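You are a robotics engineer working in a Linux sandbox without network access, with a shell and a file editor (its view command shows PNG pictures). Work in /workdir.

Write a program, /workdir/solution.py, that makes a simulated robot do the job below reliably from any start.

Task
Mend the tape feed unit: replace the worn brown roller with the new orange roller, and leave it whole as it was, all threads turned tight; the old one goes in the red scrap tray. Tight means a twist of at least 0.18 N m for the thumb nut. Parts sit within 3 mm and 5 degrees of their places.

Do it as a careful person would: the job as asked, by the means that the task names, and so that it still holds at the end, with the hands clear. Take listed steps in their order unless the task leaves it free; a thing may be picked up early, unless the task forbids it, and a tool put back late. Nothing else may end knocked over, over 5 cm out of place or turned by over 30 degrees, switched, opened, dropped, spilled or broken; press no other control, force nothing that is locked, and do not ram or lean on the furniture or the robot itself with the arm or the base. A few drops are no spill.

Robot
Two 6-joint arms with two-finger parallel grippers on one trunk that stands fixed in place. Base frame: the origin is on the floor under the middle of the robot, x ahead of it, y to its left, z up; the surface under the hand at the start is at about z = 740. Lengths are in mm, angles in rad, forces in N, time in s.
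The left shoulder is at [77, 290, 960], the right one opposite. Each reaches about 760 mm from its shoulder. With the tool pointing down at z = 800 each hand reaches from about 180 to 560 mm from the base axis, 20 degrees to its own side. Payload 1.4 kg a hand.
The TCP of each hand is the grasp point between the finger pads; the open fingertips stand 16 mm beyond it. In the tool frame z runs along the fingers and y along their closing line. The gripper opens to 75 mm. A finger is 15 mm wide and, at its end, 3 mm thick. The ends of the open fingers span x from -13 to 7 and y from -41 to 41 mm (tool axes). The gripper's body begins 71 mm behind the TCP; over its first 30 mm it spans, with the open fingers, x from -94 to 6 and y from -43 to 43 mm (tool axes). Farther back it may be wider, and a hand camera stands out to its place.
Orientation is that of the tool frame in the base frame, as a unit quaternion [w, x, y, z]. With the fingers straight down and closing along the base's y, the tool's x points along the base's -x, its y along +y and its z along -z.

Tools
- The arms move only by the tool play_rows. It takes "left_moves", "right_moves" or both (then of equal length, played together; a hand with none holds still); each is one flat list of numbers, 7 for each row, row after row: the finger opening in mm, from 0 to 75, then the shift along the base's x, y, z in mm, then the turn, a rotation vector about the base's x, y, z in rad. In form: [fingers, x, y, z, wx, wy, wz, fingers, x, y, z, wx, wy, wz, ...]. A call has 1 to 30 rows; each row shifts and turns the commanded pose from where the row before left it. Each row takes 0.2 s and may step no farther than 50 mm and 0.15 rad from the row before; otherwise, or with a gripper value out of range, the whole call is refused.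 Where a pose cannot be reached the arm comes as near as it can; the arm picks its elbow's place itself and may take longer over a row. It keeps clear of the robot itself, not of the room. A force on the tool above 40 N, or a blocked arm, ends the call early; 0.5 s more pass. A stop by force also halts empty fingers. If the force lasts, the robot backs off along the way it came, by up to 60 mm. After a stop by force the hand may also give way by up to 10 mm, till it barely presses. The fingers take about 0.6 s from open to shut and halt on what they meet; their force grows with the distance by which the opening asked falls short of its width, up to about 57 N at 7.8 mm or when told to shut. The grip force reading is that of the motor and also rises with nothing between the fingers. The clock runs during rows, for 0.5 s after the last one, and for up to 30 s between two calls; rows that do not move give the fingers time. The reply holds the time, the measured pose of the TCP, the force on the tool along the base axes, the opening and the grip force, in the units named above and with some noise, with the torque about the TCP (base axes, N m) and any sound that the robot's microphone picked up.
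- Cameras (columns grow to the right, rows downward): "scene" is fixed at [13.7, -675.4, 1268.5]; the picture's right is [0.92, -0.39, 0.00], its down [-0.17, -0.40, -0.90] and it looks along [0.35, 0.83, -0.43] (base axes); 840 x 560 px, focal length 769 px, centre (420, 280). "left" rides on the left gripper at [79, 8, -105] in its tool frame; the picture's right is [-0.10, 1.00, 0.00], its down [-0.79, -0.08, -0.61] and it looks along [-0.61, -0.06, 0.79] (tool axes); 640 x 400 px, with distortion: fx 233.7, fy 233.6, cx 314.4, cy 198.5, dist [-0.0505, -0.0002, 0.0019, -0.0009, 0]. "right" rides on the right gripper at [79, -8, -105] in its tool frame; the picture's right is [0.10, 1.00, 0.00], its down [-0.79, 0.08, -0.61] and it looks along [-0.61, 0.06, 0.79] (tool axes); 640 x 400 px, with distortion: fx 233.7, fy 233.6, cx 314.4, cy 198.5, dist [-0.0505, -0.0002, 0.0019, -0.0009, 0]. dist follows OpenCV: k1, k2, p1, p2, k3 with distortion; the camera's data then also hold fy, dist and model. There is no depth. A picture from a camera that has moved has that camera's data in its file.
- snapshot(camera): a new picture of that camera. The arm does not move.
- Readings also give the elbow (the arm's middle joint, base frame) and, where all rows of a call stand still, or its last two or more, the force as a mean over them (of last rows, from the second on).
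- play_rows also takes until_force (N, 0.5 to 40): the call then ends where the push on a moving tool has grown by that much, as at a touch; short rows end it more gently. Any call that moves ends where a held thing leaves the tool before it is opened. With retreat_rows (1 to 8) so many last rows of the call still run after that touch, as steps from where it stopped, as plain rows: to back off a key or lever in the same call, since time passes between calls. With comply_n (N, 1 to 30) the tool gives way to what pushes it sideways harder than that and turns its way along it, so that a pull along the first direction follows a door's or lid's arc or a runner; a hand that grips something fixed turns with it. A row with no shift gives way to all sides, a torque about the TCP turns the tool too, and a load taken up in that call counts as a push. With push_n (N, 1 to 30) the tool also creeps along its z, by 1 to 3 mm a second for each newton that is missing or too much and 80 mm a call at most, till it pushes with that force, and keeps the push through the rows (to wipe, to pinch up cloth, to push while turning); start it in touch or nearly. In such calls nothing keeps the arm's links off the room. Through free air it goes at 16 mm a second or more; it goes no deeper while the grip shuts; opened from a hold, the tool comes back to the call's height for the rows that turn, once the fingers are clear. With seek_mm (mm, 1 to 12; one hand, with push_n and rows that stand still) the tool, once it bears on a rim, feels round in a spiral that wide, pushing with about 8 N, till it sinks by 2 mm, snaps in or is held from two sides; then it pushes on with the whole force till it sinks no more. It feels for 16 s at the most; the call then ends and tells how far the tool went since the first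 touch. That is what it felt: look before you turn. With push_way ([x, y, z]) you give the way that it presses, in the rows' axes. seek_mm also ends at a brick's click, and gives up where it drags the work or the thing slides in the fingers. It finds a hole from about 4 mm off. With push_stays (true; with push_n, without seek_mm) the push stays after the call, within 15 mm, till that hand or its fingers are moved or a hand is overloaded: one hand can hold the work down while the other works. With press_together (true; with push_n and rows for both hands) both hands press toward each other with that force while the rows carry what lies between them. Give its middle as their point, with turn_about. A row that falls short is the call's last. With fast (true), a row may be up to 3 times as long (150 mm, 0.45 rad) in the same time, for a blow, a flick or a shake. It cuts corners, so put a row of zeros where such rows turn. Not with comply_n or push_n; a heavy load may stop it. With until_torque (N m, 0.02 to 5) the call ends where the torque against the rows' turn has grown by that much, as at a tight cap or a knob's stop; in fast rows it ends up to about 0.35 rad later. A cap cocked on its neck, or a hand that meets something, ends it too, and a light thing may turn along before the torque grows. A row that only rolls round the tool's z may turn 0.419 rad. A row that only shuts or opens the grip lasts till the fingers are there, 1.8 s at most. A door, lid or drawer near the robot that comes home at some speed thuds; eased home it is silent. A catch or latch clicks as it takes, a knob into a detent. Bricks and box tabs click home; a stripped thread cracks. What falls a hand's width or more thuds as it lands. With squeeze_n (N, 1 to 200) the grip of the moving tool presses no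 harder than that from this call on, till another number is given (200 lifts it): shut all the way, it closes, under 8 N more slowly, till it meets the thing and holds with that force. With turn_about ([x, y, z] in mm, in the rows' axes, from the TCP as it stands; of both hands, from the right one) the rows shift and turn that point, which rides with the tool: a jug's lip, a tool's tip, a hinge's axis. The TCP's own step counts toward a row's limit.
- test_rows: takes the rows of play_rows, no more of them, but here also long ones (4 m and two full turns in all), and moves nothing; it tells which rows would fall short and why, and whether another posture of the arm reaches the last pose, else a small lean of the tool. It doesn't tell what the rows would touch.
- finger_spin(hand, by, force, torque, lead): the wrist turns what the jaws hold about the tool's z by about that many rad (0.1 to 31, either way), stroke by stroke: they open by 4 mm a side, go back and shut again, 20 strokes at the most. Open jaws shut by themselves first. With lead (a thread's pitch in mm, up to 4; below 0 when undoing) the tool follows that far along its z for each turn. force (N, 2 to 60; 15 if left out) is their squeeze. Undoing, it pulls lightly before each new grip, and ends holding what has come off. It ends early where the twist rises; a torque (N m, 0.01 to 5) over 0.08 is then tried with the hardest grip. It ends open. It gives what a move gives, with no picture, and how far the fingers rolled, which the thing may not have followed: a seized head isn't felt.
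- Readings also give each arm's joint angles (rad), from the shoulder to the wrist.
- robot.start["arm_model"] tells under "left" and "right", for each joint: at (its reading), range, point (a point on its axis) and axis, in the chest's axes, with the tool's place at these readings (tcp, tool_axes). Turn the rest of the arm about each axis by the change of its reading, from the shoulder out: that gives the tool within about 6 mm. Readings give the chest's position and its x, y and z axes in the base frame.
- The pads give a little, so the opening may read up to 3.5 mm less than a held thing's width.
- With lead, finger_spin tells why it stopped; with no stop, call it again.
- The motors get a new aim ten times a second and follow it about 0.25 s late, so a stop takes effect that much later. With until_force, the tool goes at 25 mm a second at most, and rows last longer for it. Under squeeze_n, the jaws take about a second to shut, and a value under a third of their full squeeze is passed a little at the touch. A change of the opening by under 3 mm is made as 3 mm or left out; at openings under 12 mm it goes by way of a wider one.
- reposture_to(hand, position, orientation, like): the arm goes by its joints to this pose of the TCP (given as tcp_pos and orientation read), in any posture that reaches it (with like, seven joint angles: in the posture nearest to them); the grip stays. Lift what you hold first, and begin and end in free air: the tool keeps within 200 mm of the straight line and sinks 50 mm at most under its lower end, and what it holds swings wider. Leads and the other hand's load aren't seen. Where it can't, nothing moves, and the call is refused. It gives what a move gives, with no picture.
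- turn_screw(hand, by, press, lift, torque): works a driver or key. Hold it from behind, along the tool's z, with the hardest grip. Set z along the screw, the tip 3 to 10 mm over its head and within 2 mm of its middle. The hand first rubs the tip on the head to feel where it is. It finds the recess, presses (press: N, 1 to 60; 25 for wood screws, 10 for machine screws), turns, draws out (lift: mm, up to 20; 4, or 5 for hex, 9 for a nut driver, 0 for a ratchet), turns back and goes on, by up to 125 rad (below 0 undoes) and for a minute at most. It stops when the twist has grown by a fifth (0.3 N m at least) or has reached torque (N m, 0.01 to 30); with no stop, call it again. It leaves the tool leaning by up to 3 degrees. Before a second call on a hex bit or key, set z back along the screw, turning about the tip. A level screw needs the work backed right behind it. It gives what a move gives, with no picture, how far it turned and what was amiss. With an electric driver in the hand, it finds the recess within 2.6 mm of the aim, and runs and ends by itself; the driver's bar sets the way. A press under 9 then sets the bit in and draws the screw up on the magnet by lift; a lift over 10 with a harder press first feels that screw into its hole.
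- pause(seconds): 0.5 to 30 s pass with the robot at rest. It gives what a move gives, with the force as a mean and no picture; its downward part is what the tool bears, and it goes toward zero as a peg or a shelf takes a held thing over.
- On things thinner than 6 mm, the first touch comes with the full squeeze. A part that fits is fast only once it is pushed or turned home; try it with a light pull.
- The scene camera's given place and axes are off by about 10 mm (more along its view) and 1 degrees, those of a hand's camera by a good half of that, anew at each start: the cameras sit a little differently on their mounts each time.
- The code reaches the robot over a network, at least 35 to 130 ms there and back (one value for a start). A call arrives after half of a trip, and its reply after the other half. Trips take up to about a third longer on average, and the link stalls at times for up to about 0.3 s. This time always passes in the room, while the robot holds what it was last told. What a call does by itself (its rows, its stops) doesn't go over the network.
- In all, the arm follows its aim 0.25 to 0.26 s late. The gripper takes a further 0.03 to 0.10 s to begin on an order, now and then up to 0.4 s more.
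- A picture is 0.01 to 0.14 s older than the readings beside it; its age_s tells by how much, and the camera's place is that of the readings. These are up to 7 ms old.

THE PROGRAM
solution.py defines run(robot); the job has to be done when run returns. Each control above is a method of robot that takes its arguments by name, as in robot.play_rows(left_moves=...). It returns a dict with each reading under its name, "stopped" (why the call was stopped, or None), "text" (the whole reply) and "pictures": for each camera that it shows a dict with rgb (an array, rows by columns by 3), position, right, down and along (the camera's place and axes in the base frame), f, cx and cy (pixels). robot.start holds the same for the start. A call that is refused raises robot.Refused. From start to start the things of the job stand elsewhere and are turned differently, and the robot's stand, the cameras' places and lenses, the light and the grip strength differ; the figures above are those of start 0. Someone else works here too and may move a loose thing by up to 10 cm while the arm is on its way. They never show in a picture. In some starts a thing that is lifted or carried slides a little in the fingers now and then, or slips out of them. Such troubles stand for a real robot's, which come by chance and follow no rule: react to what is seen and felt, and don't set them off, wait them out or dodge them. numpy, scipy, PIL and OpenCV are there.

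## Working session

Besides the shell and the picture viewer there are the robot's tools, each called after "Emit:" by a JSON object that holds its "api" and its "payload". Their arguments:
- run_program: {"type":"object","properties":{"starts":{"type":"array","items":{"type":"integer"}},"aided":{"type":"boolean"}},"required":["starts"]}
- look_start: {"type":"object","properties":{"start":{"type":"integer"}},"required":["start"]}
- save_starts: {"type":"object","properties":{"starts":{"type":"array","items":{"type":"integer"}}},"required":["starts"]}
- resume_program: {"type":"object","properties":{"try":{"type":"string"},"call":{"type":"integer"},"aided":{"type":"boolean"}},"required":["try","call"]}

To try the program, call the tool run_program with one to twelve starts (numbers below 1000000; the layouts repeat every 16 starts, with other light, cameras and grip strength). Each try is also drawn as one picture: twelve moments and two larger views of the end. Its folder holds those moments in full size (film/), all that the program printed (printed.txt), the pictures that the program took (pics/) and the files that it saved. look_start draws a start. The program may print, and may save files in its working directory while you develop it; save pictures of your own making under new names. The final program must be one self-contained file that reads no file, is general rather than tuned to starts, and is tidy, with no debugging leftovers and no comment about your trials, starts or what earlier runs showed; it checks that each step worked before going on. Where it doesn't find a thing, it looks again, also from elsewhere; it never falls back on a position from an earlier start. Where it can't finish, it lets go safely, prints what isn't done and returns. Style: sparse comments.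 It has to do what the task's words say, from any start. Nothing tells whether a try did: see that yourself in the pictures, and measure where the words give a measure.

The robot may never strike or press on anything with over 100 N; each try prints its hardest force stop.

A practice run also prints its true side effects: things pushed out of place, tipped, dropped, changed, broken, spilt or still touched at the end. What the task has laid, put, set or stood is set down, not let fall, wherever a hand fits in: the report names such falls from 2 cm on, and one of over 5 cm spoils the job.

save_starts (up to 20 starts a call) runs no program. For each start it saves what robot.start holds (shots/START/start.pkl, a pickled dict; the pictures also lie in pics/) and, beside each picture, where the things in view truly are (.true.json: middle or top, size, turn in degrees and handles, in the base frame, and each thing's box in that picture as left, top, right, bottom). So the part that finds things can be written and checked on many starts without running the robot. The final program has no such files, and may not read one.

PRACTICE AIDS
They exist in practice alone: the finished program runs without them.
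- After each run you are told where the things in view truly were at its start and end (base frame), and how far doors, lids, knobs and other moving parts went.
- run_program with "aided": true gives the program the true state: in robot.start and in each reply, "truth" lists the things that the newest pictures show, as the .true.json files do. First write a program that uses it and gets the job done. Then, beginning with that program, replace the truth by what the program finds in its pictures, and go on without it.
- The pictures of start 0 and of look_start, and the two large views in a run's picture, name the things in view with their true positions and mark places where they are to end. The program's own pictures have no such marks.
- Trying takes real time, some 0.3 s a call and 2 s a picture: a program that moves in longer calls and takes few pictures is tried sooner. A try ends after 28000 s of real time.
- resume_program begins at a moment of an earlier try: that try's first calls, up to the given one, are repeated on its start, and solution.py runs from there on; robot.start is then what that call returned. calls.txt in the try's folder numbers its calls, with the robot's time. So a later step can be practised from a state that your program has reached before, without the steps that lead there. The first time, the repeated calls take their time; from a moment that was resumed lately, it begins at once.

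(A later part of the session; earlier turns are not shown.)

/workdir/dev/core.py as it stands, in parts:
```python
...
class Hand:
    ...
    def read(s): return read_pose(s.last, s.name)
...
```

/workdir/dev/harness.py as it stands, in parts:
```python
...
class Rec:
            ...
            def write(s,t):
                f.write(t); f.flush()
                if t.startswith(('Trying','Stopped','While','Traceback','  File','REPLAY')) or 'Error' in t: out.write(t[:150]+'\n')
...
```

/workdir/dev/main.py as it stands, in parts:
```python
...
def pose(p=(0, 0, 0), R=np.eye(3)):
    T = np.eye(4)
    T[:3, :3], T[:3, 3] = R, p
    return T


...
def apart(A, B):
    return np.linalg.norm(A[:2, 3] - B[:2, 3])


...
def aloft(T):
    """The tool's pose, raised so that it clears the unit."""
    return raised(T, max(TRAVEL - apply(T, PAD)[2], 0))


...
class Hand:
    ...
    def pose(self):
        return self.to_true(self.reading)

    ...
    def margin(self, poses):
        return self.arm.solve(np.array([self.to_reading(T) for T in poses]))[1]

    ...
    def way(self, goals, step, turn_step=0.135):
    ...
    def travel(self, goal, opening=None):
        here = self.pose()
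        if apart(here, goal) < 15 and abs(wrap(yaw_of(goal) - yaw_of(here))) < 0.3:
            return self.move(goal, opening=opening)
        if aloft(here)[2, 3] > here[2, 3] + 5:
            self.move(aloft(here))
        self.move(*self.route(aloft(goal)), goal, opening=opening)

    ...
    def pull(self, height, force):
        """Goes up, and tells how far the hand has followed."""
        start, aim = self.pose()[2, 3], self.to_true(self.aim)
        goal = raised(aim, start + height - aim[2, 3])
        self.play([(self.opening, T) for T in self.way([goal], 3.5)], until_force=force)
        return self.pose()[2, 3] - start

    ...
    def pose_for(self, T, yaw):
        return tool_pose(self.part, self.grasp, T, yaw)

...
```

```bash
cd /workdir; sed -n 1085,1602p dev/main.py
```

```text
            if thing.pose is None:
                self.spot(view, thing)
        self.map_table(view)

    # Planning

    def loose_parts(self):
        return [part for part in self.parts if part.pose is not None and not part.mounted and not part.lost]

    def obstacles(self, but=()):
        trunk = np.eye(4), (-300, -600, 0), (162, 600, 865)
        things = [t for t in (self.tray, *self.loose_parts()) if t.pose is not None and t not in but]
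        return [trunk, *self.unit_boxes(), *(thing.box() for thing in things)]

    def hidden_share(self, hand, part, poses):
        """How much of the part the camera would not see, with the tool just over each pose."""
        eyes = np.array([(raised(P, CLOSE) @ inv(hand.mount))[:3, 3] for P in poses])
        points = apply(poses[0], PAD) + grid([-7, 7], [-7, 7], [0])
        return np.mean([np.any([between(box, X, eyes) for box in self.obstacles([part])], 0) for X in points], 0)

    def rate(self, hand, part, poses, but=(), seated=False, shut=False):
        """The merit of each pose of the tool at the part. After setbacks, chance has a say, so that tries differ."""
        margin = np.minimum(hand.margin(poses), hand.margin([aloft(P) for P in poses]))
        merit, fair = 40 * np.minimum(margin, 0.35), margin > 0.07
        if hand.holding:
            yaws = hand.unwound(np.array([yaw_of(P) for P in (hand.pose(), *poses)]))
            merit -= (2 if part.round else 30) * abs(yaws[1:] - yaws[0])
        if not seated:
            points = hand_points(0 if shut else part.opening)
            X = np.array([apply(raised(P, 3), points) for P in poses])
            gap = np.min([box_gap(X, box).min(1) for box in self.obstacles(but if shut else [part, *but])], 0)
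            past_table = np.minimum(cell_value(self.room, X) + 0.5 * (X[..., 2] - TABLE), 0).min(1)
            merit += np.minimum(gap, 25) - 25 + 0.5 * past_table + self.setbacks * self.dice.random(len(poses))
            merit -= 0 if hand.holding else 150 * self.hidden_share(hand, part, poses) ** 2
            fair &= [all(apart(P, T) > 40 or angle(P, T) > 0.35 for T in hand.barred) for P in poses]
            fair &= (gap > (10 if hand.holding else 2)) & (X[..., 2].min(1) > min(TABLE, part.footing()[2]))
        return np.where(fair, merit, -np.inf)

    def best_grip(self, hand, part, T, but=(), grasp=None):
        """The best yaw of the hand for the part at T, after its merit; None if there is none."""
        seated = part.seat is not None and apart(T, part.seat) < 1 and T[2, 3] > PLATE - 5
        free = part.round and not seated
        yaws = hand.unwound(np.arange(24) * np.pi / 12 if free else yaw_of(T) + np.array([-1, 1]) * np.pi / 2)
        poses = [tool_pose(part, part.grasp if grasp is None else grasp, T, yaw) for yaw in yaws]
        merit = self.rate(hand, part, poses, but, seated)
        if not (part.round or seated or hand.holding):  # the bridge is to go back the same way round
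            home = [tool_pose(part, part.grasp, part.seat, yaw) for yaw in yaws]
            merit -= 25 * np.isinf(self.rate(hand, part, home, seated=True))
        return (merit.max(), yaws[merit.argmax()]) if np.isfinite(merit.max()) else None

    def any_grip(self, part):
        """The hand and the grip for a part however it lies, best such that it can be stood up."""
        options = []
        yaws = np.arange(24) * np.pi / 12 if part.round else yaw_of(part.pose) + np.array([-1, 1]) * np.pi / 2
        for hand in self.hands:
            grips = [(*grip, *offset) for grip in grid(hand.unwound(yaws), part.leans) for offset in part.offsets]
            poses = [part.grip_pose(*grip) for grip in grips]
            for P, (_, lean, along, across), merit in zip(poses, grips, self.rate(hand, part, poses)):
                needed = part.upright_lean(inv(P) @ part.pose)
                tilt_left = np.pi if needed is None else abs(needed - np.clip(needed, *part.leans[[0, -1]]))
                merit -= 60 * tilt_left + 10 * abs(lean - LEAN) + 0.25 * abs(along) + 1.2 * abs(across)
                options.append((merit, hand, yaw_of(P), lean, along, across))
        merit, *grip = max(options, key=lambda option: option[0])
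        return grip if np.isfinite(merit) else None

    def free_places(self, hand, taker):
        """Pose and yaw for the load at bare places from which the taker can pick it again, the nearest first."""
        part, here = hand.part, hand.load_pose()
        needed = part.upright_lean(hand.grasp)
        lean = LEAN if needed is None else np.clip(needed, *part.leans[[0, -1]])
        rest = part.resting((hand_pose(UP, np.pi / 2, lean) @ hand.grasp)[:3, :3]) if part.round else np.eye(4)
        cramped = 0 if part.round else 290
        offsets = grid(np.arange(-270, 30, 15), np.arange(-360, 361, 15), [TABLE - PLATE])
        places = sorted((self.unit.pose @ pose(offset) for offset in offsets),
                        key=lambda T: apart(T, here) + 0.5 * apart(T, self.unit.pose) + 2 * max(cramped - T[0, 3], 0))
        spine = line((0, -part.length / 2, 0), (0, part.length / 2, 0), 9, part.width / part.length / 2)[0]
        X = np.array([apply(T, spine + 5 * UP) for T in places])
        gaps = [box_gap(X, box) for box in self.obstacles([part])]
        gaps += [box_gap(X, p.box()) - 15 for p in self.loose_parts() if p is not part]
        gaps = np.min(gaps, (0, 2))
        for least_gap, least_merit in ((45, -5), (25, -25), (15, -np.inf)):
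            for T, points, gap in zip(places, X, gaps):
                if gap > least_gap and cell_value(self.room, points).min() > 35:
                    grips = [self.best_grip(hand, part, T @ rest, grasp=hand.grasp), self.best_grip(taker, part, T)]
                    if all(grips) and min(grips)[0] > least_merit:
                        yield T @ rest, grips[0][1]

    def swing(self, hand, nut):
        """The widest run of yaws through which the hand can turn the nut."""
        yaws = -hand.side * np.pi / 4 + np.radians(np.arange(-175, 176, 5))
        poses = [tool_pose(nut, nut.grasp, nut.seat, yaw) for yaw in yaws]
        fair = np.minimum(hand.margin(poses), hand.margin([aloft(T) for T in poses])) > 0.08
        ends = np.flatnonzero(np.diff(np.r_[0, fair, 0])).reshape(-1, 2)
        return max(((yaws[a], yaws[b - 1]) for a, b in ends), key=np.ptp, default=(0, 0))

    def nut_hand(self, nut):
        hand = max(self.hands, key=lambda h: np.ptp(self.swing(h, nut)) - 0.002 * apart(h.rest_pose, nut.seat))
        if np.ptp(self.swing(hand, nut)) < 1:
            raise Impasse('no hand can turn the thumb nut')
        return hand

    def best_hand(self, part, goal, but=()):
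        """The hand that reaches the goal; if both do, one that reaches the part as well."""
        def merit(hand):
            grips = [self.best_grip(hand, part, T, but) for T in (goal, level(part.pose))]
            at_work = 0.01 * apart(hand.pose(), hand.rest_pose)
            return [grip is not None for grip in grips], sum(grip[0] for grip in grips if grip) + at_work

        hand = max(self.hands, key=merit)
        if not merit(hand)[0][0]:
            raise Impasse(f'no hand gets at the place of the {part.name}')
        return hand

    # Picking and placing

    def reach_in(self, hand, T, yaw):
        """Brings the open fingers round a part that sits on the unit."""
        goal = hand.pose_for(T, yaw)
        hand.travel(aloft(goal), hand.part.opening)
        self.look_at_unit(hand)
        hand.move(raised(goal, 20))
        view = self.look_at_unit(hand)
        hand.move(raised(goal, 14), goal, step=8)
        return view

    def grip_for(self, hand, part, T, but=()):
        grip = self.best_grip(hand, part, T, but)
        if grip is None:
            raise Setback(f'the {hand.name} hand has no room for the {part.name}')
        return grip[1]

    def close_in(self, hand, part, yaw, lean=LEAN, along=0.0, across=0.0):
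        """Brings the open fingers round a loose part, unless it lies otherwise than was thought."""
        at, tilt = part.footing(), part.pose[2, 2]

        def as_thought():
            return np.linalg.norm(part.footing() - at) < 20 and abs(part.pose[2, 2] - tilt) < 0.1 and not part.mounted

        hovers = [aloft(part.grip_pose(yaw, a, along)) for a in (max(lean, LEAN), lean)]
        hand.travel(hovers[0] if hand.margin(hovers)[0] > 0.05 else hovers[1], part.opening)
        self.find(hand, part)
        if not as_thought():
            return False
        self.other(hand).rest()
        hand.travel(raised(part.grip_pose(yaw, lean, along, across), CLOSE), part.opening)
        at = part.footing()
        if not self.spot(self.look(hand), part) and not self.setbacks:
            raise Setback(f'the {part.name} does not show from close by')
        if not as_thought():
            return False
        goal = part.grip_pose(yaw, lean, along, across)
        hand.move(raised(goal, 22), raised(goal, 9), step=10)
        hand.aim = hand.reading
        hand.move(raised(goal, 1.8), step=3)
        if part.missed:
            hand.sink(12)
        hand.grasp = inv(part.grip_pose(yaw, lean, along)) @ part.pose
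        return True

    def pick(self, hand, part, yaw, *grip):
        self.other(hand).rest()
        hand.prepare(part)
        if part.mounted:
            self.reach_in(hand, part.pose, yaw)
        elif not self.close_in(hand, part, yaw, *grip):
            return False
        hand.shut()
        hand.holding, mounted, part.mounted = True, part.mounted, False
        if mounted and hand.pull(part.entry + 8, 30) < part.entry:
            hand.sink(part.entry + 10, give=9)
            hand.release()
            part.pose, part.mounted = part.seat, True
            raise Setback(f'the {part.name} sticks')
        hand.move(aloft(hand.pose()), step=20)
        return True

    def fetch(self, hand, part):
        """Gets the part into this hand. If it has fallen over or is out of reach, it is first put somewhere better."""
        for _ in range(10):
            grip = part.stands() and self.best_grip(hand, part, part.pose)
            if not grip:
                self.shift(part, hand)
            elif self.pick(hand, part, grip[1]):
                return
        raise Setback(f'the {part.name} cannot be picked')

    def shift(self, part, taker=None):
        if part.mounted:
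            hand = self.best_hand(part, part.pose)
            grip = hand, self.grip_for(hand, part, part.pose)
        else:
            grip = None if part.on_edge() else self.any_grip(part)
        if grip is None:
            self.nudge(part)
        elif self.pick(grip[0], part, *grip[1:]):
            self.park(grip[0], taker)

    def plan_nudge(self, part):
        """The hand, its pose with the fingertips beside the part, and the stroke that gains the most room."""
        X, boxes, footing = apply(part.pose, part.hull), self.obstacles([part]), part.footing()
        ways = circle(1, 0, n=12 if part.round else 2 if part.on_edge() else 4)[0] @ turn(-yaw_of(part.pose) * UP)
        length = 32 if footing[2] < TABLE + 20 else 12
        slants = np.vstack([(0, 0, 0), circle(0.35, 0, n=8)[0], circle(0.65, 0, n=8)[0]])
        turns = [turn(slant) @ hand_pose(UP, yaw, 0)[:3, :3] for slant in slants for yaw in np.arange(12) * np.pi / 6]

        def gaps(shift):
            return np.min([box_gap(X + shift + 3 * UP, box) for box in boxes] + [cell_value(self.room, X + shift)], 0)

        for way in sorted(ways, key=lambda way: -np.minimum([gaps(k * length * way) for k in (1, 2, 3)], 60).mean()):
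            if gaps(length * way).min() < min(gaps(0).min(), 0) - 3:
                continue
            tip, stroke = footing + (((X - footing) @ way).min() - 14) * way + 2 * UP, (14 + length) * way
            starts = [pose(tip - TIP * R[:, 2], R) for R in turns]
            merits = np.array([self.rate(hand, part, starts, shut=True) - [60 * P[2, 2] for P in starts]
                               + self.rate(hand, part, [pose(stroke) @ P for P in starts], [part], shut=True)
                               for hand in self.hands])
            if np.isfinite(merits.max()):
                return self.hands[merits.max(1).argmax()], starts[merits.max(0).argmax()], stroke
        raise Setback(f'no hand gets at the {part.name}')

    def nudge(self, part):
        """The shut fingertips push a hemmed-in part into the open, or lay the bridge flat."""
        hand, start, stroke = self.plan_nudge(part)
        at = part.footing()
        self.other(hand).rest()
        hand.prepare(part)
        hand.travel(aloft(start), 0)
        for height in (35, 8):
            self.spot(self.look(hand), part)
            if np.linalg.norm(part.footing() - at) > 20:
                return
            hand.move(pose(part.footing() - at + height * UP) @ start, step=12)
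        hand.sink(18)
        start = raised(hand.to_true(hand.aim), 17 if part.on_edge() else 2)
        hand.play([(0, T) for T in hand.way([start, pose(stroke) @ start], 5)], until_force=18)
        hand.move(pose(-0.15 * stroke + 10 * UP) @ hand.pose(), aloft(hand.pose()), step=15)
        hand.release()
        self.find(hand, part)

    def set_down(self, hand, T, yaw):
        hand.move(aloft(hand.pose_for(T, yaw)), hand.pose_for(raised(T, 9), yaw), step=20)
        if not hand.sink(apply(hand.pose(), PAD)[2] - TABLE + 15):
            raise Setback(f'the {hand.part.name} found no footing')
        hand.release()
        hand.move(aloft(hand.pose()))

    def park(self, hand, taker=None):
        part = hand.part
        for T, yaw in self.free_places(hand, taker or hand):
            aside = T if part.round else T @ pose((45, 0, 0))
            hand.travel(aloft(hand.pose_for(aside, yaw)))
            if self.is_bare(self.look(hand), part, T):
                self.set_down(hand, T, yaw)
                return self.find(hand, part)
        raise Impasse(f'there is no room to put the {part.name} down')

    def is_bare(self, view, part, T):
        u, shown = view.from_above(TABLE, self.masked(view, self.obstacles([part])[1:]))
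        half = np.array([part.width, part.length, 0]) / 2
        shown &= box_gap(np.dstack([CELLS, np.full(shown.shape, TABLE)]), (level(T), -half, half + UP)) < 15
        white = (view.pixel(view.layers['white'], u) > 150) & ~view.green(u)
        taken = shown & (white | (view.pixel(view.layers['warm'], u) > 25))
        if taken.sum() * CELL ** 2 < 120:
            return True
        self.room = np.minimum(self.room, CELL * distance_transform_edt(~taken))
        return False

    def line_up(self, hand, T, yaw):
        """Brings the load to T, each time from above, so that the arm's lag is the same and drops out."""
        for slack in (0.6, 0.6, 0.7, 0.9, 1.2, 1.5, 1.8):
            hand.move(hand.pose_for(raised(T, 6), yaw), hand.pose_for(T, yaw), step=4)
            self.look_at_unit(hand)
            hand.aim = hand.reading
            error = inv(hand.pose_for(T, yaw) @ hand.grasp) @ hand.load_pose()
            if np.linalg.norm(error[:2, 3]) < slack and (hand.part.round or abs(yaw_of(error)) < slack / 85):
                return

    def offers(self, hand, yaw):
        """Holds the load over its pins again and again, a little nearer or farther along the camera's view."""
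        part = hand.part
        toward = -np.array([np.cos(yaw), np.sin(yaw), 0])
        for offset in part.aims:
            if not part.round:
                hand.travel(aloft(hand.pose_for(part.seat @ pose((-85, 0, 0)), yaw)))
                if not self.look(hand).load_seen:
                    raise Setback(f'the {part.name} does not show in the fingers')
            hand.travel(aloft(hand.pose_for(part.seat, yaw)))
            self.look_at_unit(hand)
            if hand.barely_holds() or angle(hand.pose_for(part.seat, yaw), hand_pose(UP, yaw)) > 0.25:
                raise Setback(f'the {part.name} has slid in the fingers')
            self.line_up(hand, pose(offset * toward) @ raised(part.seat, part.entry + 4), yaw)
            yield
            hand.move(aloft(hand.pose()), step=15)
        raise Setback(f'the {part.name} does not go on')

    def load_lift(self, hand):
        self.look(hand)
        return (inv(hand.part.seat) @ hand.load_pose())[2, 3]

    # The steps

    def take_off(self, part, floor=TABLE):
        """Done when the part lies at the floor's height: a nut that fell on the plate waits till the bridge is off."""
        for _ in range(5):
            if part.footing()[2] < floor + 20:
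                return
            if part.mounted and part in self.nuts:
                self.park(self.unscrew(part))
            else:
                self.shift(part)
        raise Setback(f'the {part.name} is still on the unit')

    def unscrew(self, nut):
        hand = self.nut_hand(nut)
        self.other(hand).rest()
        hand.prepare(nut)
        low, high = self.swing(hand, nut)
        lift = self.lift_on_pin(self.reach_in(hand, nut.seat, low), nut) or 0.0
        back = []
        for stroke in range(int(10 * 2 * np.pi / (high - low))):
            T = raised(nut.seat, np.clip(lift, 0, THREAD_START - NUT_SEAT))
            hand.shut(back + [(nut.opening, hand.pose_for(T, low))], 200)
            before = hand.pose()[2, 3]
            end = low if stroke == 0 and lift > 4 else high  # it may already be loose
            hand.play([(0, P) for P in hand.arc(T, low, end, 7)], fast=True)
            lift += PITCH * (end - low) / (2 * np.pi)
            if (lift > 3.5 or hand.pose()[2, 3] - before > 3) and hand.comes_free():
                hand.holding, nut.mounted = True, False
                hand.move(aloft(hand.pose()), step=20)
                return hand
            back = [(nut.opening, P) for P in [None, *hand.arc(raised(T, 4), end, low, -3.5)]]
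        hand.release()
        raise Setback('the thumb nut does not come off')

    def tell_rollers_apart(self):
        hand = self.best_hand(self.worn, self.worn.seat)
        self.other(hand).rest()
        hand.prepare(self.worn)
        yaw = self.grip_for(hand, self.worn, self.worn.seat)
        hand.travel(aloft(hand.pose_for(self.worn.seat, yaw)), self.worn.opening)
        view = self.look_at_unit(hand)
        tints = {y: view.tint(inv(view.place) @ self.unit.pose, circle(12, 25, (0, y))[0]).sum() for y in (-AXLE, AXLE)}
        if not np.ptp(list(tints.values())) > 0.25:
            raise Setback('the rollers cannot be told apart')
        self.seat(self.worn, max(tints, key=tints.get), 0, AXLE_TOP)
        self.new.seat, self.new.entry = self.worn.seat, self.worn.entry

    def scrap(self):
        worn, tray = self.worn, self.tray
        if apart(worn.pose, tray.pose) < 30:
            return
        hand = self.best_hand(worn, raised(tray.pose, 4), [tray])
        self.fetch(hand, worn)
        for _ in range(4):
            T = raised(tray.pose, 4)
            yaw = self.grip_for(hand, worn, T, [tray])
            hand.travel(aloft(hand.pose_for(T, yaw)))
            self.find(hand, tray)
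            if apart(tray.pose, hand.load_pose()) < 25:
                break
        else:
            raise Setback('the tray is not where it seemed')
        self.set_down(hand, raised(tray.pose, 4), yaw)
        if not self.worn_in_tray(self.look(hand)):
            worn.lost = True
            raise Setback('the worn roller does not show in the tray')

    def worn_in_tray(self, view):
        """Tells from a steep view whether enough of the tray's inside is brown."""
        if apart(view.place, self.tray.pose) > 0.8 * (view.place[2, 3] - TABLE) or not self.spot(view, self.tray):
            return False
        X = apply(inv(view.place) @ self.tray.pose, grid(np.arange(-44, 45, 2), np.arange(-54, 55, 2), [18]))
        u = view.project(X)
        r, g, b = view.pixel(view.rgb, u[view.shown(u, view.hidden)]).T
        return 4 * ((r > g) & (r - g < 0.42 * r) & (g - b > 0.06 * r)).sum() > 400

    def put_on(self, part):
        if part.mounted and part.pose[2, 3] < part.seat[2, 3] + 2:
            return
        hand = self.best_hand(part, part.seat)
        self.fetch(hand, part)
        for _ in self.offers(hand, self.grip_for(hand, part, part.seat)):
            hand.sink(part.entry + 14, 4, 6)
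            lift = self.load_lift(hand)
            if 3 < lift < part.entry - 4:
                hand.sink(lift + 12, 4, 13)
                lift = self.load_lift(hand)
            if lift < 3:
                break
        hand.release()
        part.pose, part.mounted = part.seat, True
        hand.move(raised(hand.pose(), 25), step=12)
        hand.move(aloft(hand.pose()))
        view = self.look(hand)
        lift = self.lift_on_pin(view, part) or 0.0
        if lift > 4 or not part.has_tint(view, inv(view.place) @ part.seat):
            part.lost, part.mounted = True, False
            raise Setback(f'the {part.name} does not sit in its place')

    def screw_on(self, nut):
        hand = self.nut_hand(nut)
        low, high = self.swing(hand, nut)
        if not nut.mounted:
            self.fetch(hand, nut)
            for _ in self.offers(hand, high):
                hand.sink(15, give=5)
                T = pose((0, 0, (inv(nut.seat) @ hand.load_pose())[2, 3] - 4)) @ nut.seat
                hand.play([(0, P) for P in hand.arc(T, high, low, -1)], fast=True)
                if not hand.comes_free():
                    break
            hand.release()
            nut.pose, nut.mounted = nut.seat, True
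            hand.move(raised(hand.pose(), 25))
        self.other(hand).rest()
        hand.prepare(nut)
        self.run_down(hand, nut, low, high)
        self.tighten(hand, nut, high)
        hand.move(aloft(hand.pose()))

    def nut_lift(self, view, nut):
        lift = self.lift_on_pin(view, nut)
        if lift is None:
            nut.lost, nut.mounted = True, False
            raise Setback('the thumb nut is not on its stud')
        return max(lift, 0.0)

    def run_down(self, hand, nut, low, high):
        lift = self.nut_lift(self.reach_in(hand, raised(nut.seat, THREAD_START - NUT_SEAT), high), nut)
        back = []
        for _ in range(int(10 * 2 * np.pi / (high - low))):
            T = raised(nut.seat, lift)
            hand.shut(back + [(nut.opening, hand.pose_for(T, high))])
            stopped = hand.play([(0, P) for P in hand.arc(T, high, low, -0.5)], fast=True, until_torque=0.2)
            lift = max(lift - PITCH * (high - low) / (2 * np.pi), 0)
            back = [(nut.opening, P) for P in [None, *hand.arc(T, hand.unwound(yaw_of(hand.pose())), high)]]
            if stopped or lift == 0:
                hand.play(back, fast=True)
                lift, back = self.nut_lift(self.look_at_unit(hand), nut), []
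                if stopped and lift < 4.5:
                    return
        hand.release()
        raise Setback('the thumb nut does not run down')

    def tighten(self, hand, nut, high):
        """Turns till the pads slip on the nut, which keeps the thread from harm, and measures that twist."""
        for squeeze in (40, 200):
            hand.move(hand.pose_for(nut.seat, high), hand.pose_for(nut.seat, high - 0.3))
            friction = hand.torque
            hand.shut(squeeze=squeeze)
            twists = []
            for yaw in high - 0.3 - 0.17 * np.arange(1, 9):
                hand.play([(0, T) for T in hand.way([hand.pose_for(nut.seat, yaw)], 5, 0.06)])
                twists.append(hand.torque - friction)
            hand.release()
            if sorted(twists)[-3] > 0.22:
                return
        raise Setback('the thumb nut does not get tight')

    def recover(self):
        for hand in self.hands:
            if not hand.holding and hand.part is not None and hand.opening == 0:
                hand.release()
            if apart(hand.pose(), hand.rest_pose) > 40:
                hand.move(aloft(hand.pose()), step=15)
            if hand.holding:
                self.park(hand)
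        for part in self.parts:
            if part.lost:
                self.find(self.nearest_hand(part), part)
                self.look_closer(self.nearest_hand(part), part)

    def attempt(self, step):
        for self.setbacks in range(8):
            try:
                if self.setbacks:
                    self.recover()
                return step()
            except Setback as setback:
                print(f'Trying again: {setback}.')
        raise Impasse('too many setbacks')

    def withdraw(self):
        def let_go():
            if hand.holding:
                hand.sink(hand.pose()[2, 3] - TABLE, 4, 6)
            if hand.holding or hand.part and hand.opening == 0:
                hand.release()

        for hand in sorted(self.hands, key=lambda h: h.pose()[2, 3]):
            for action in (lambda: hand.holding and self.park(hand), let_go, hand.rest):
                try:
                    action()
                except (Setback, Impasse) as trouble:
                    print(f'While withdrawing: {trouble}.')

    def run(self):
        first, second = self.nuts
        steps = [('find the unit, the new roller and the tray', self.survey),
                 ('take the first thumb nut off', lambda: self.take_off(first, PLATE)),
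                 ('take the second thumb nut off', lambda: self.take_off(second, PLATE)),
                 ('take the bridge off', lambda: [self.take_off(part) for part in (self.bridge, first, second)]),
                 ('tell which roller is the worn one', self.tell_rollers_apart),
                 ('put the worn roller in the scrap tray', self.scrap),
                 ('put the orange roller on', lambda: self.put_on(self.new)),
                 ('put the bridge back', lambda: self.put_on(self.bridge)),
                 ('screw the first thumb nut tight', lambda: self.screw_on(first)),
                 ('screw the second thumb nut tight', lambda: self.screw_on(second))]
        try:
            while steps:
                self.attempt(steps[0][1])
                print(f'Done: {steps.pop(0)[0]}.')
        except Impasse as impasse:
            print(f'Stopped, because {impasse}. Not done: {"; ".join(name for name, _ in steps)}.')
        self.withdraw()


def run(robot):
    Job(robot).run()
```

```bash
cd /workdir; python - <<'E'
p='dev/main.py'; s=open(p).read()
def rep(a,b):
    global s
    assert s.count(a)==1,a
    s=s.replace(a,b)
rep("""            aside = T if part.round else T @ pose((45, 0, 0))
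            hand.travel(aloft(hand.pose_for(aside, yaw)))
""","""            hovers = [aloft(hand.pose_for(T @ pose((x, 0, 0)), yaw)) for x in ([0] if part.round else [45, -45])]
            hand.travel(hovers[np.minimum(hand.margin(hovers), 0.15).argmax()])
""")
rep("apart(P, T) > 40 or angle","apart(P, T) > 50 or angle")
rep("self.way([goal], 3.5)], until_force","self.way([goal], 2.5)], until_force")
open(p,'w').write(s)
E
sed -n 83,110p dev/main.py; awk 'length>120' dev/main.py; cp dev/main.py dev/main_043.py; cat dev/harness.py | head -80; ls runs | tail -5
```

```text
def apart(A, B):
    return np.linalg.norm(A[:2, 3] - B[:2, 3])


def angle(A, B):
    return np.linalg.norm(rotvec(A[:3, :3] @ B[:3, :3].T))


def grid(*axes):
    return np.stack(np.meshgrid(*axes, indexing='ij'), -1).reshape(-1, len(axes))


def hand_pose(point, yaw, lean=LEAN):
    """The tool pointing down with its pads at the point."""
    R = turn(yaw * UP) @ np.diag([-1.0, 1, -1]) @ turn([0, lean, 0])
    return pose(point - R @ PAD, R)


def aloft(T):
    """The tool's pose, raised so that it clears the unit."""
    return raised(T, max(TRAVEL - apply(T, PAD)[2], 0))


def tool_pose(part, grasp, T, yaw):
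    """Where the tool is when it holds the part at T, turned as near to the yaw as the part's symmetry allows."""
    spin, middle = wrap(yaw - yaw_of(T @ inv(grasp))), apply(T, part.middle)
    return upright(middle, spin if part.round else np.pi * round(spin / np.pi)) @ pose(-middle) @ T @ inv(grasp)

"""Dev only: records every reply, can replay an earlier try, prints details."""
import sys, pickle, os, time, traceback, json
sys.path.insert(0,'/workdir/dev')
import numpy as np
np.set_printoptions(precision=1,suppress=True,linewidth=220,legacy='1.25')
class End(BaseException): pass
class Rec:
    def __init__(s, robot, replay=None, upto=None):
        s.robot=robot; s.log=[]; s.old=[]; s.truth={}; s.n=0; s.Refused=getattr(robot,'Refused',type('R',(Exception,),{}))
        if replay:
            L=load(replay); s.start=L[0][2]; s.old=L[1:]
            if robot is not None: upto=min(range(1,len(L)),key=lambda i:abs(L[i][2].get('time',-9)-robot.start['time'])) if upto is None else upto
            if upto: s.old=s.old[:upto]
        else: s.start=robot.start
        s.f=open('log.pkl','wb') if robot is not None else None
        s.keep('start',{},s.start)
    def keep(s,name,kw,r):
        if s.f: pickle.dump((name,kw,r),s.f); s.f.flush()
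        s.last=r
    def __getattr__(s,name):
        def call(**kw):
            s.n+=1
            if s.old:
                n,k,r=s.old.pop(0)
                if n!=name or set(k)!=set(kw): print('REPLAY MISMATCH',s.n,n,name,list(k),list(kw)); raise End()
            elif s.robot is None: raise End()
            else: r=getattr(s.robot,name)(**kw)
            s.keep(name,kw,r); return r
        return call
def load(run):
    L=[]; f=open(f'/workdir/runs/{run}/log.pkl','rb')
    while True:
        try: L.append(pickle.load(f))
        except Exception: return L
def instrument(m,rec):
    deg=np.degrees
    def caller():
        f=sys._getframe(2); n=[]
        while f and len(n)<3:
            if f.f_code.co_filename.endswith('main.py') and f.f_code.co_name not in('<lambda>','attempt','run'): n.append(f.f_code.co_name)
            f=f.f_back
        return '<'.join(n)
    note=m.Hand.note
    def n2(s,r):
        note(s,r); h=s.name
        if hasattr(s,'aim'):
            T=s.pose(); x=[k for k in r if 'out of reach' in k]
            print(f"#{rec.n} {r['time']:.1f} {h[0]} {caller()[5:]} pad {m.apply(T,m.PAD)} yaw {deg(m.yaw_of(T)):.0f} F {np.array(r[h+'_wrist_force'])} tq {r[h+'_wrist_torque'][2]} g {s.width}",(r['stopped'] or '')[:110],r[x[0]] if x else '',*[f'{k}: {r[k]}' for k in r if 'sound' in k or 'heard' in k or 'micro' in k])
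    m.Hand.note=n2
    fit=m.View.fit
    def f2(s,outline,*a,**k):
        f=fit(s,outline,*a,**k); s.__dict__.setdefault('fits',[]).append((outline,f)); FITS.append((getattr(getattr(outline,'__self__',None),'name','fingers').split()[-1][:4],f)); return f
    m.View.fit=f2; FITS=[]
    def flush():
        F=sorted(FITS,key=lambda f:-f[1].merit)[:3] if len(FITS)>4 else FITS; t=(f'[{len(FITS)}] ' if len(FITS)>4 else '')+' '.join(f'{n} {f.match:.2f}({f.merit:.2f})/{f.seen:.2f}' for n,f in F); FITS.clear(); return t
    NAMES={'orange roller':'orange roller','worn roller':'worn brown roller','bridge':'bearing bridge','thumb nut':'thumb nut','scrap tray':'red scrap tray'}
    st=rec.start.get('truth'); U0=None
    if st:
        c=[t['centre'] for t in st if t['name']=='red scrap tray inside' and 0] 
        n=[t['centre'] for t in st if t['name']=='bearing bridge']
        if n: U0=np.array(n[0])-[0,-.5,34]
    def vs(job,part,T):
        tr=[t for t in rec.last.get('truth') or [] if t['name']==NAMES[part.name]]
        if not tr or U0 is None: return ''
        p=m.apply(m.inv(job.unit.pose)@T,[0,0,part.height/2]); t=min(tr,key=lambda t:np.linalg.norm(t['centre']-U0-p))
        return f"err {p-(t['centre']-U0)} tilt {deg(np.arccos(np.clip(T[2,2],-1,1))):.0f}/{t['tilt']}"
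    look=m.Job.look
    def l2(s,h):
        FITS.clear(); v=look(s,h); rec.view=v; rec.job=s
        if v is None: print("look None",flush()); return v
        t=f"#{rec.n} look {caller()} {flush()} sighted {v.sighted} shift {h.shift} {deg(m.rotvec(h.tilt))}"
        if h.holding:
            D=m.inv(h.part.grasp)@h.grasp; L=m.inv(s.unit.pose)@h.load_pose()
            t+=f" grasp {h.grasp[:3,3]-h.part.grasp[:3,3]} {deg(m.rotvec(h.grasp[:3,:3]@h.part.grasp[:3,:3].T))} load {L[:3,3]} {deg(m.yaw_of(L)):.1f} {vs(s,h.part,h.load_pose())}"
        print(t)
        if HOOK: HOOK[0](rec,s,h,v)
        return v
    m.Job.look=l2
    spot=m.Job.spot
    def s2(s,v,th,*a,**k):
042_start143
042_start144
042_start145
042_start146
042_start147
```

Emit:
{"api": "run_program", "payload": {"starts": [148,149,150,151,152,153,154,155,156,157,159,136], "aided": true}}

```text
start 148: the program ran to its end; ended at 568 s after 327 calls; force stops 0; side effects: none; picture: runs/043_start148/film.png
truly, at the start (base frame, mm): blue pinch roller middle [367.0, -3.0, 794.0], turned -90.0 degrees; orange roller middle [284.0, -74.0, 751.0], turned -79.0 degrees; bearing bridge middle [367.0, 13.0, 814.0], turned -90.0 degrees; thumb nut middle [367.0, 75.0, 826.0], turned -90.0 degrees; thumb nut middle [367.0, -49.0, 826.0], turned -90.0 degrees; worn brown roller middle [367.0, 30.0, 791.0], turned -90.0 degrees; red scrap tray inside top [417.0, 313.0, 744.0], turned -87.0 degrees; red scrap tray middle [417.0, 313.0, 757.0], turned -87.0 degrees; leaflet middle [659.0, 129.0, 873.0], turned -88.0 degrees
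truly, at the end (base frame, mm): blue pinch roller middle [367.0, -3.0, 794.0], turned -90.0 degrees; orange roller middle [367.0, 30.0, 791.0], turned -17.0 degrees; bearing bridge middle [367.0, 13.0, 814.0], turned -90.0 degrees; thumb nut middle [367.0, 75.0, 826.0], turned -83.0 degrees; thumb nut middle [367.0, -49.0, 826.0], turned -21.0 degrees; worn brown roller middle [422.0, 315.0, 755.0], turned -93.0 degrees; red scrap tray inside top [417.0, 313.0, 744.0], turned -87.0 degrees; red scrap tray middle [417.0, 313.0, 757.0], turned -87.0 degrees

start 149: the program ran to its end; ended at 564 s after 332 calls; force stops 0; side effects: none; picture: runs/043_start149/film.png
truly, at the start (base frame, mm): blue pinch roller middle [367.0, -103.0, 794.0], turned -90.0 degrees; orange roller middle [273.0, -149.0, 751.0], turned 33.0 degrees; bearing bridge middle [367.0, -87.0, 814.0], turned -90.0 degrees; thumb nut middle [367.0, -25.0, 826.0], turned -90.0 degrees; thumb nut middle [367.0, -149.0, 826.0], turned -90.0 degrees; worn brown roller middle [367.0, -70.0, 791.0], turned -90.0 degrees; red scrap tray inside top [417.0, 213.0, 744.0], turned -87.0 degrees; red scrap tray middle [417.0, 213.0, 757.0], turned -87.0 degrees; leaflet middle [684.0, -154.0, 873.0], turned -78.0 degrees
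truly, at the end (base frame, mm): blue pinch roller middle [367.0, -103.0, 794.0], turned -90.0 degrees; orange roller middle [367.0, -70.0, 791.0], turned 33.0 degrees; bearing bridge middle [367.0, -87.0, 814.0], turned -90.0 degrees; thumb nut middle [367.0, -25.0, 826.0], turned 85.0 degrees; thumb nut middle [367.0, -149.0, 826.0], turned -29.0 degrees; worn brown roller middle [414.0, 216.0, 755.0], turned -90.0 degrees; red scrap tray inside top [417.0, 213.0, 744.0], turned -87.0 degrees; red scrap tray middle [417.0, 213.0, 757.0], turned -87.0 degrees

start 150: the program ran to its end; ended at 578 s after 336 calls; force stops 0; side effects: none; picture: runs/043_start150/film.png
truly, at the start (base frame, mm): blue pinch roller middle [417.0, -53.0, 794.0], turned -90.0 degrees; orange roller middle [352.0, -196.0, 751.0], turned -86.0 degrees; bearing bridge middle [417.0, -37.0, 814.0], turned -90.0 degrees; thumb nut middle [417.0, 25.0, 826.0], turned -90.0 degrees; thumb nut middle [417.0, -99.0, 826.0], turned -90.0 degrees; worn brown roller middle [417.0, -20.0, 791.0], turned -90.0 degrees; red scrap tray inside top [467.0, 263.0, 744.0], turned -87.0 degrees; red scrap tray middle [467.0, 263.0, 757.0], turned -87.0 degrees
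truly, at the end (base frame, mm): blue pinch roller middle [417.0, -53.0, 794.0], turned -90.0 degrees; orange roller middle [417.0, -20.0, 791.0], turned 5.0 degrees; bearing bridge middle [417.0, -37.0, 814.0], turned -90.0 degrees; thumb nut middle [417.0, 25.0, 826.0], turned -157.0 degrees; thumb nut middle [417.0, -99.0, 826.0], turned -90.0 degrees; worn brown roller middle [471.0, 266.0, 755.0], turned -90.0 degrees; red scrap tray inside top [467.0, 263.0, 744.0], turned -87.0 degrees; red scrap tray middle [467.0, 263.0, 757.0], turned -87.0 degrees

start 151: the program ran to its end; ended at 492 s after 316 calls; force stops 0; side effects: none; picture: runs/043_start151/film.png
truly, at the start (base frame, mm): blue pinch roller middle [417.0, -3.0, 794.0], turned -90.0 degrees; orange roller middle [370.0, -294.0, 751.0], turned 101.0 degrees; bearing bridge middle [417.0, 13.0, 814.0], turned -90.0 degrees; thumb nut middle [417.0, 75.0, 826.0], turned -90.0 degrees; thumb nut middle [417.0, -49.0, 826.0], turned -90.0 degrees; worn brown roller middle [417.0, 30.0, 791.0], turned -90.0 degrees; red scrap tray inside top [467.0, 313.0, 744.0], turned -87.0 degrees; red scrap tray middle [467.0, 313.0, 757.0], turned -87.0 degrees; leaflet middle [687.0, -106.0, 873.0], turned -69.0 degrees
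truly, at the end (base frame, mm): blue pinch roller middle [417.0, -3.0, 794.0], turned -90.0 degrees; orange roller middle [417.0, 30.0, 791.0], turned -167.0 degrees; bearing bridge middle [417.0, 13.0, 814.0], turned -90.0 degrees; thumb nut middle [368.0, 11.0, 748.0], turned -96.0 degrees; thumb nut middle [417.0, -49.0, 826.0], turned -91.0 degrees; worn brown roller middle [473.0, 313.0, 755.0], turned -91.0 degrees; red scrap tray inside top [468.0, 313.0, 744.0], turned -87.0 degrees; red scrap tray middle [468.0, 313.0, 757.0], turned -87.0 degrees
Trying again: the bridge slipped out of the fingers.
Trying again: the bridge has slid in the fingers.
Trying again: no hand gets at the thumb nut.
Trying again: no hand gets at the thumb nut.
Trying again: no hand gets at the thumb nut.
Trying again: no hand gets at the thumb nut.
Trying again: no hand gets at the thumb nut.
Trying again: no hand gets at the thumb nut.
Trying again: no hand gets at the thumb nut.
Trying again: no hand gets at the thumb nut.
Stopped, because too many setbacks. Not done: screw the second thumb nut tight.

start 152: the program ran to its end; ended at 565 s after 338 calls; force stops 0; side effects: none; picture: runs/043_start152/film.png
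truly, at the start (base frame, mm): blue pinch roller middle [417.0, -103.0, 794.0], turned -90.0 degrees; orange roller middle [366.0, -224.0, 751.0], turned 106.0 degrees; bearing bridge middle [417.0, -87.0, 814.0], turned -90.0 degrees; thumb nut middle [417.0, -25.0, 826.0], turned -90.0 degrees; thumb nut middle [417.0, -149.0, 826.0], turned -90.0 degrees; worn brown roller middle [417.0, -70.0, 791.0], turned -90.0 degrees; red scrap tray inside top [467.0, 213.0, 744.0], turned -87.0 degrees; red scrap tray middle [467.0, 213.0, 757.0], turned -87.0 degrees; leaflet middle [657.0, -206.0, 873.0], turned -82.0 degrees
truly, at the end (base frame, mm): blue pinch roller middle [417.0, -104.0, 794.0], turned -90.0 degrees; orange roller middle [417.0, -70.0, 791.0], turned -89.0 degrees; bearing bridge middle [417.0, -87.0, 814.0], turned -90.0 degrees; thumb nut middle [417.0, -25.0, 826.0], turned 7.0 degrees; thumb nut middle [417.0, -149.0, 826.0], turned -1.0 degrees; worn brown roller middle [465.0, 214.0, 755.0], turned -90.0 degrees; red scrap tray inside top [467.0, 213.0, 744.0], turned -87.0 degrees; red scrap tray middle [467.0, 213.0, 757.0], turned -87.0 degrees; leaflet middle [657.0, -206.0, 873.0], turned -82.0 degrees

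start 153: the program ran to its end; ended at 567 s after 326 calls; force stops 0; side effects: none; picture: runs/043_start153/film.png
truly, at the start (base frame, mm): blue pinch roller middle [367.0, -53.0, 794.0], turned -90.0 degrees; orange roller middle [274.0, -220.0, 751.0], turned 95.0 degrees; bearing bridge middle [367.0, -37.0, 814.0], turned -90.0 degrees; thumb nut middle [367.0, 25.0, 826.0], turned -90.0 degrees; thumb nut middle [367.0, -99.0, 826.0], turned -90.0 degrees; worn brown roller middle [367.0, -20.0, 791.0], turned -90.0 degrees; red scrap tray inside top [417.0, 263.0, 744.0], turned -87.0 degrees; red scrap tray middle [417.0, 263.0, 757.0], turned -87.0 degrees; leaflet middle [642.0, -138.0, 873.0], turned -83.0 degrees
truly, at the end (base frame, mm): blue pinch roller middle [367.0, -53.0, 794.0], turned -90.0 degrees; orange roller middle [367.0, -20.0, 791.0], turned 125.0 degrees; bearing bridge middle [367.0, -37.0, 814.0], turned -90.0 degrees; thumb nut middle [367.0, 25.0, 826.0], turned 80.0 degrees; thumb nut middle [367.0, -99.0, 826.0], turned -89.0 degrees; worn brown roller middle [416.0, 263.0, 755.0], turned -96.0 degrees; red scrap tray inside top [417.0, 263.0, 744.0], turned -87.0 degrees; red scrap tray middle [417.0, 263.0, 757.0], turned -87.0 degrees; leaflet middle [642.0, -138.0, 873.0], turned -83.0 degrees
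Trying again: the bridge slipped out of the fingers.

start 154: the program ran to its end; ended at 583 s after 361 calls; force stops 0; side effects: none; picture: runs/043_start154/film.png
truly, at the start (base frame, mm): blue pinch roller middle [417.0, -53.0, 794.0], turned -90.0 degrees; orange roller middle [362.0, -219.0, 751.0], turned -71.0 degrees; bearing bridge middle [417.0, -37.0, 814.0], turned -90.0 degrees; thumb nut middle [417.0, 25.0, 826.0], turned -90.0 degrees; thumb nut middle [417.0, -99.0, 826.0], turned -90.0 degrees; worn brown roller middle [417.0, -20.0, 791.0], turned -90.0 degrees; red scrap tray inside top [467.0, 263.0, 744.0], turned -87.0 degrees; red scrap tray middle [467.0, 263.0, 757.0], turned -87.0 degrees; leaflet middle [616.0, -80.0, 873.0], turned -93.0 degrees
truly, at the end (base frame, mm): blue pinch roller middle [417.0, -53.0, 794.0], turned -90.0 degrees; orange roller middle [417.0, -20.0, 791.0], turned 15.0 degrees; bearing bridge middle [417.0, -37.0, 814.0], turned -90.0 degrees; thumb nut middle [417.0, 25.0, 826.0], turned 41.0 degrees; thumb nut middle [417.0, -99.0, 826.0], turned 167.0 degrees; worn brown roller middle [467.0, 265.0, 755.0], turned -90.0 degrees; red scrap tray inside top [467.0, 263.0, 744.0], turned -87.0 degrees; red scrap tray middle [467.0, 263.0, 757.0], turned -87.0 degrees
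Trying again: the bridge has slid in the fingers.

start 155: the program ran to its end; ended at 485 s after 328 calls; force stops 0; side effects: none; picture: runs/043_start155/film.png
truly, at the start (base frame, mm): blue pinch roller middle [367.0, -53.0, 794.0], turned -90.0 degrees; orange roller middle [290.0, -173.0, 751.0], turned 109.0 degrees; bearing bridge middle [367.0, -37.0, 814.0], turned -90.0 degrees; thumb nut middle [367.0, 25.0, 826.0], turned -90.0 degrees; thumb nut middle [367.0, -99.0, 826.0], turned -90.0 degrees; worn brown roller middle [367.0, -20.0, 791.0], turned -90.0 degrees; red scrap tray inside top [417.0, 263.0, 744.0], turned -87.0 degrees; leaflet middle [542.0, -140.0, 873.0], turned -96.0 degrees; red scrap tray middle [417.0, 263.0, 757.0], turned -87.0 degrees
truly, at the end (base frame, mm): blue pinch roller middle [367.0, -53.0, 794.0], turned -90.0 degrees; orange roller middle [367.0, -20.0, 791.0], turned 151.0 degrees; bearing bridge middle [367.0, -37.0, 814.0], turned -90.0 degrees; thumb nut middle [261.0, 13.0, 748.0], turned 143.0 degrees; thumb nut middle [367.0, -99.0, 831.0], turned 90.0 degrees; worn brown roller middle [415.0, 260.0, 755.0], turned -90.0 degrees; red scrap tray inside top [417.0, 263.0, 744.0], turned -87.0 degrees; red scrap tray middle [417.0, 263.0, 757.0], turned -87.0 degrees; leaflet middle [542.0, -140.0, 873.0], turned -96.0 degrees
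Trying again: the bridge has slid in the fingers.
Trying again: the thumb nut is not on its stud.
Trying again: the thumb nut is not on its stud.
Trying again: the thumb nut is not on its stud.
Trying again: the thumb nut is not on its stud.
Trying again: the thumb nut is not on its stud.
Trying again: the thumb nut is not on its stud.
Trying again: the thumb nut is not on its stud.
Trying again: the thumb nut is not on its stud.
Stopped, because too many setbacks. Not done: screw the first thumb nut tight; screw the second thumb nut tight.

start 156: the program ran to its end; ended at 596 s after 372 calls; force stops 0; side effects: none; picture: runs/043_start156/film.png
truly, at the start (base frame, mm): blue pinch roller middle [467.0, -153.0, 794.0], turned -90.0 degrees; orange roller middle [453.0, -289.0, 751.0], turned 117.0 degrees; bearing bridge middle [467.0, -137.0, 814.0], turned -90.0 degrees; thumb nut middle [467.0, -75.0, 826.0], turned -90.0 degrees; thumb nut middle [467.0, -199.0, 826.0], turned -90.0 degrees; worn brown roller middle [467.0, -120.0, 791.0], turned -90.0 degrees; red scrap tray inside top [517.0, 163.0, 744.0], turned -87.0 degrees; leaflet middle [641.0, -170.0, 873.0], turned -84.0 degrees; red scrap tray middle [517.0, 163.0, 757.0], turned -87.0 degrees
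truly, at the end (base frame, mm): blue pinch roller middle [467.0, -153.0, 794.0], turned -90.0 degrees; orange roller middle [467.0, -120.0, 791.0], turned -94.0 degrees; bearing bridge middle [467.0, -136.0, 814.0], turned -90.0 degrees; thumb nut middle [467.0, -75.0, 826.0], turned 9.0 degrees; thumb nut middle [467.0, -199.0, 826.0], turned 13.0 degrees; worn brown roller middle [517.0, 166.0, 755.0], turned -134.0 degrees; red scrap tray inside top [517.0, 163.0, 744.0], turned -87.0 degrees; red scrap tray middle [517.0, 163.0, 757.0], turned -87.0 degrees; leaflet middle [641.0, -170.0, 873.0], turned -84.0 degrees
Trying again: the thumb nut slipped out of the fingers.

start 157: the program ran to its end; ended at 620 s after 376 calls; force stops 0; side effects: none; picture: runs/043_start157/film.png
truly, at the start (base frame, mm): blue pinch roller middle [467.0, -103.0, 794.0], turned -90.0 degrees; orange roller middle [427.0, -425.0, 751.0], turned -115.0 degrees; bearing bridge middle [467.0, -87.0, 814.0], turned -90.0 degrees; thumb nut middle [467.0, -25.0, 826.0], turned -90.0 degrees; thumb nut middle [467.0, -149.0, 826.0], turned -90.0 degrees; worn brown roller middle [467.0, -70.0, 791.0], turned -90.0 degrees; red scrap tray inside top [517.0, 213.0, 744.0], turned -87.0 degrees; red scrap tray middle [517.0, 213.0, 757.0], turned -87.0 degrees
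truly, at the end (base frame, mm): blue pinch roller middle [467.0, -103.0, 794.0], turned -90.0 degrees; orange roller middle [467.0, -70.0, 791.0], turned -24.0 degrees; bearing bridge middle [467.0, -87.0, 814.0], turned -90.0 degrees; thumb nut middle [467.0, -25.0, 826.0], turned 128.0 degrees; thumb nut middle [467.0, -149.0, 826.0], turned 169.0 degrees; worn brown roller middle [515.0, 209.0, 755.0], turned -135.0 degrees; red scrap tray inside top [517.0, 213.0, 744.0], turned -87.0 degrees; red scrap tray middle [517.0, 213.0, 757.0], turned -87.0 degrees

start 159: the program ran to its end; ended at 605 s after 375 calls; force stops 1, the hardest at 40 N; side effects: none; picture: runs/043_start159/film.png
truly, at the start (base frame, mm): blue pinch roller middle [367.0, 47.0, 794.0], turned -90.0 degrees; orange roller middle [215.0, 18.0, 751.0], turned -36.0 degrees; bearing bridge middle [367.0, 63.0, 814.0], turned -90.0 degrees; thumb nut middle [367.0, 125.0, 826.0], turned -90.0 degrees; thumb nut middle [367.0, 1.0, 826.0], turned -90.0 degrees; worn brown roller middle [367.0, 80.0, 791.0], turned -90.0 degrees; red scrap tray inside top [417.0, 363.0, 744.0], turned -87.0 degrees; red scrap tray middle [417.0, 363.0, 757.0], turned -87.0 degrees; leaflet middle [656.0, 38.0, 873.0], turned -79.0 degrees
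truly, at the end (base frame, mm): blue pinch roller middle [367.0, 47.0, 794.0], turned -90.0 degrees; orange roller middle [367.0, 80.0, 791.0], turned -35.0 degrees; bearing bridge middle [367.0, 64.0, 814.0], turned -90.0 degrees; thumb nut middle [367.0, 125.0, 826.0], turned -90.0 degrees; thumb nut middle [367.0, 1.0, 826.0], turned 12.0 degrees; worn brown roller middle [414.0, 378.0, 755.0], turned -75.0 degrees; red scrap tray inside top [417.0, 363.0, 744.0], turned -87.0 degrees; red scrap tray middle [417.0, 363.0, 757.0], turned -87.0 degrees
Trying again: the left hand fell short.
Trying again: the thumb nut slipped out of the fingers.

start 136: the program ran to its end; ended at 549 s after 340 calls; force stops 0; side effects: none; picture: runs/043_start136/film.png
truly, at the start (base frame, mm): blue pinch roller middle [417.0, -103.0, 794.0], turned -90.0 degrees; orange roller middle [366.0, -224.0, 751.0], turned 106.0 degrees; bearing bridge middle [417.0, -87.0, 814.0], turned -90.0 degrees; thumb nut middle [417.0, -25.0, 826.0], turned -90.0 degrees; thumb nut middle [417.0, -149.0, 826.0], turned -90.0 degrees; worn brown roller middle [417.0, -70.0, 791.0], turned -90.0 degrees; red scrap tray inside top [467.0, 213.0, 744.0], turned -87.0 degrees; red scrap tray middle [467.0, 213.0, 757.0], turned -87.0 degrees; leaflet middle [657.0, -206.0, 873.0], turned -82.0 degrees
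truly, at the end (base frame, mm): blue pinch roller middle [417.0, -103.0, 794.0], turned -90.0 degrees; orange roller middle [417.0, -70.0, 791.0], turned -90.0 degrees; bearing bridge middle [417.0, -87.0, 814.0], turned -90.0 degrees; thumb nut middle [417.0, -25.0, 826.0], turned 9.0 degrees; thumb nut middle [417.0, -149.0, 826.0], turned -77.0 degrees; worn brown roller middle [476.0, 215.0, 755.0], turned -91.0 degrees; red scrap tray inside top [474.0, 213.0, 744.0], turned -87.0 degrees; red scrap tray middle [474.0, 213.0, 757.0], turned -87.0 degrees; leaflet middle [657.0, -206.0, 873.0], turned -82.0 degrees
```

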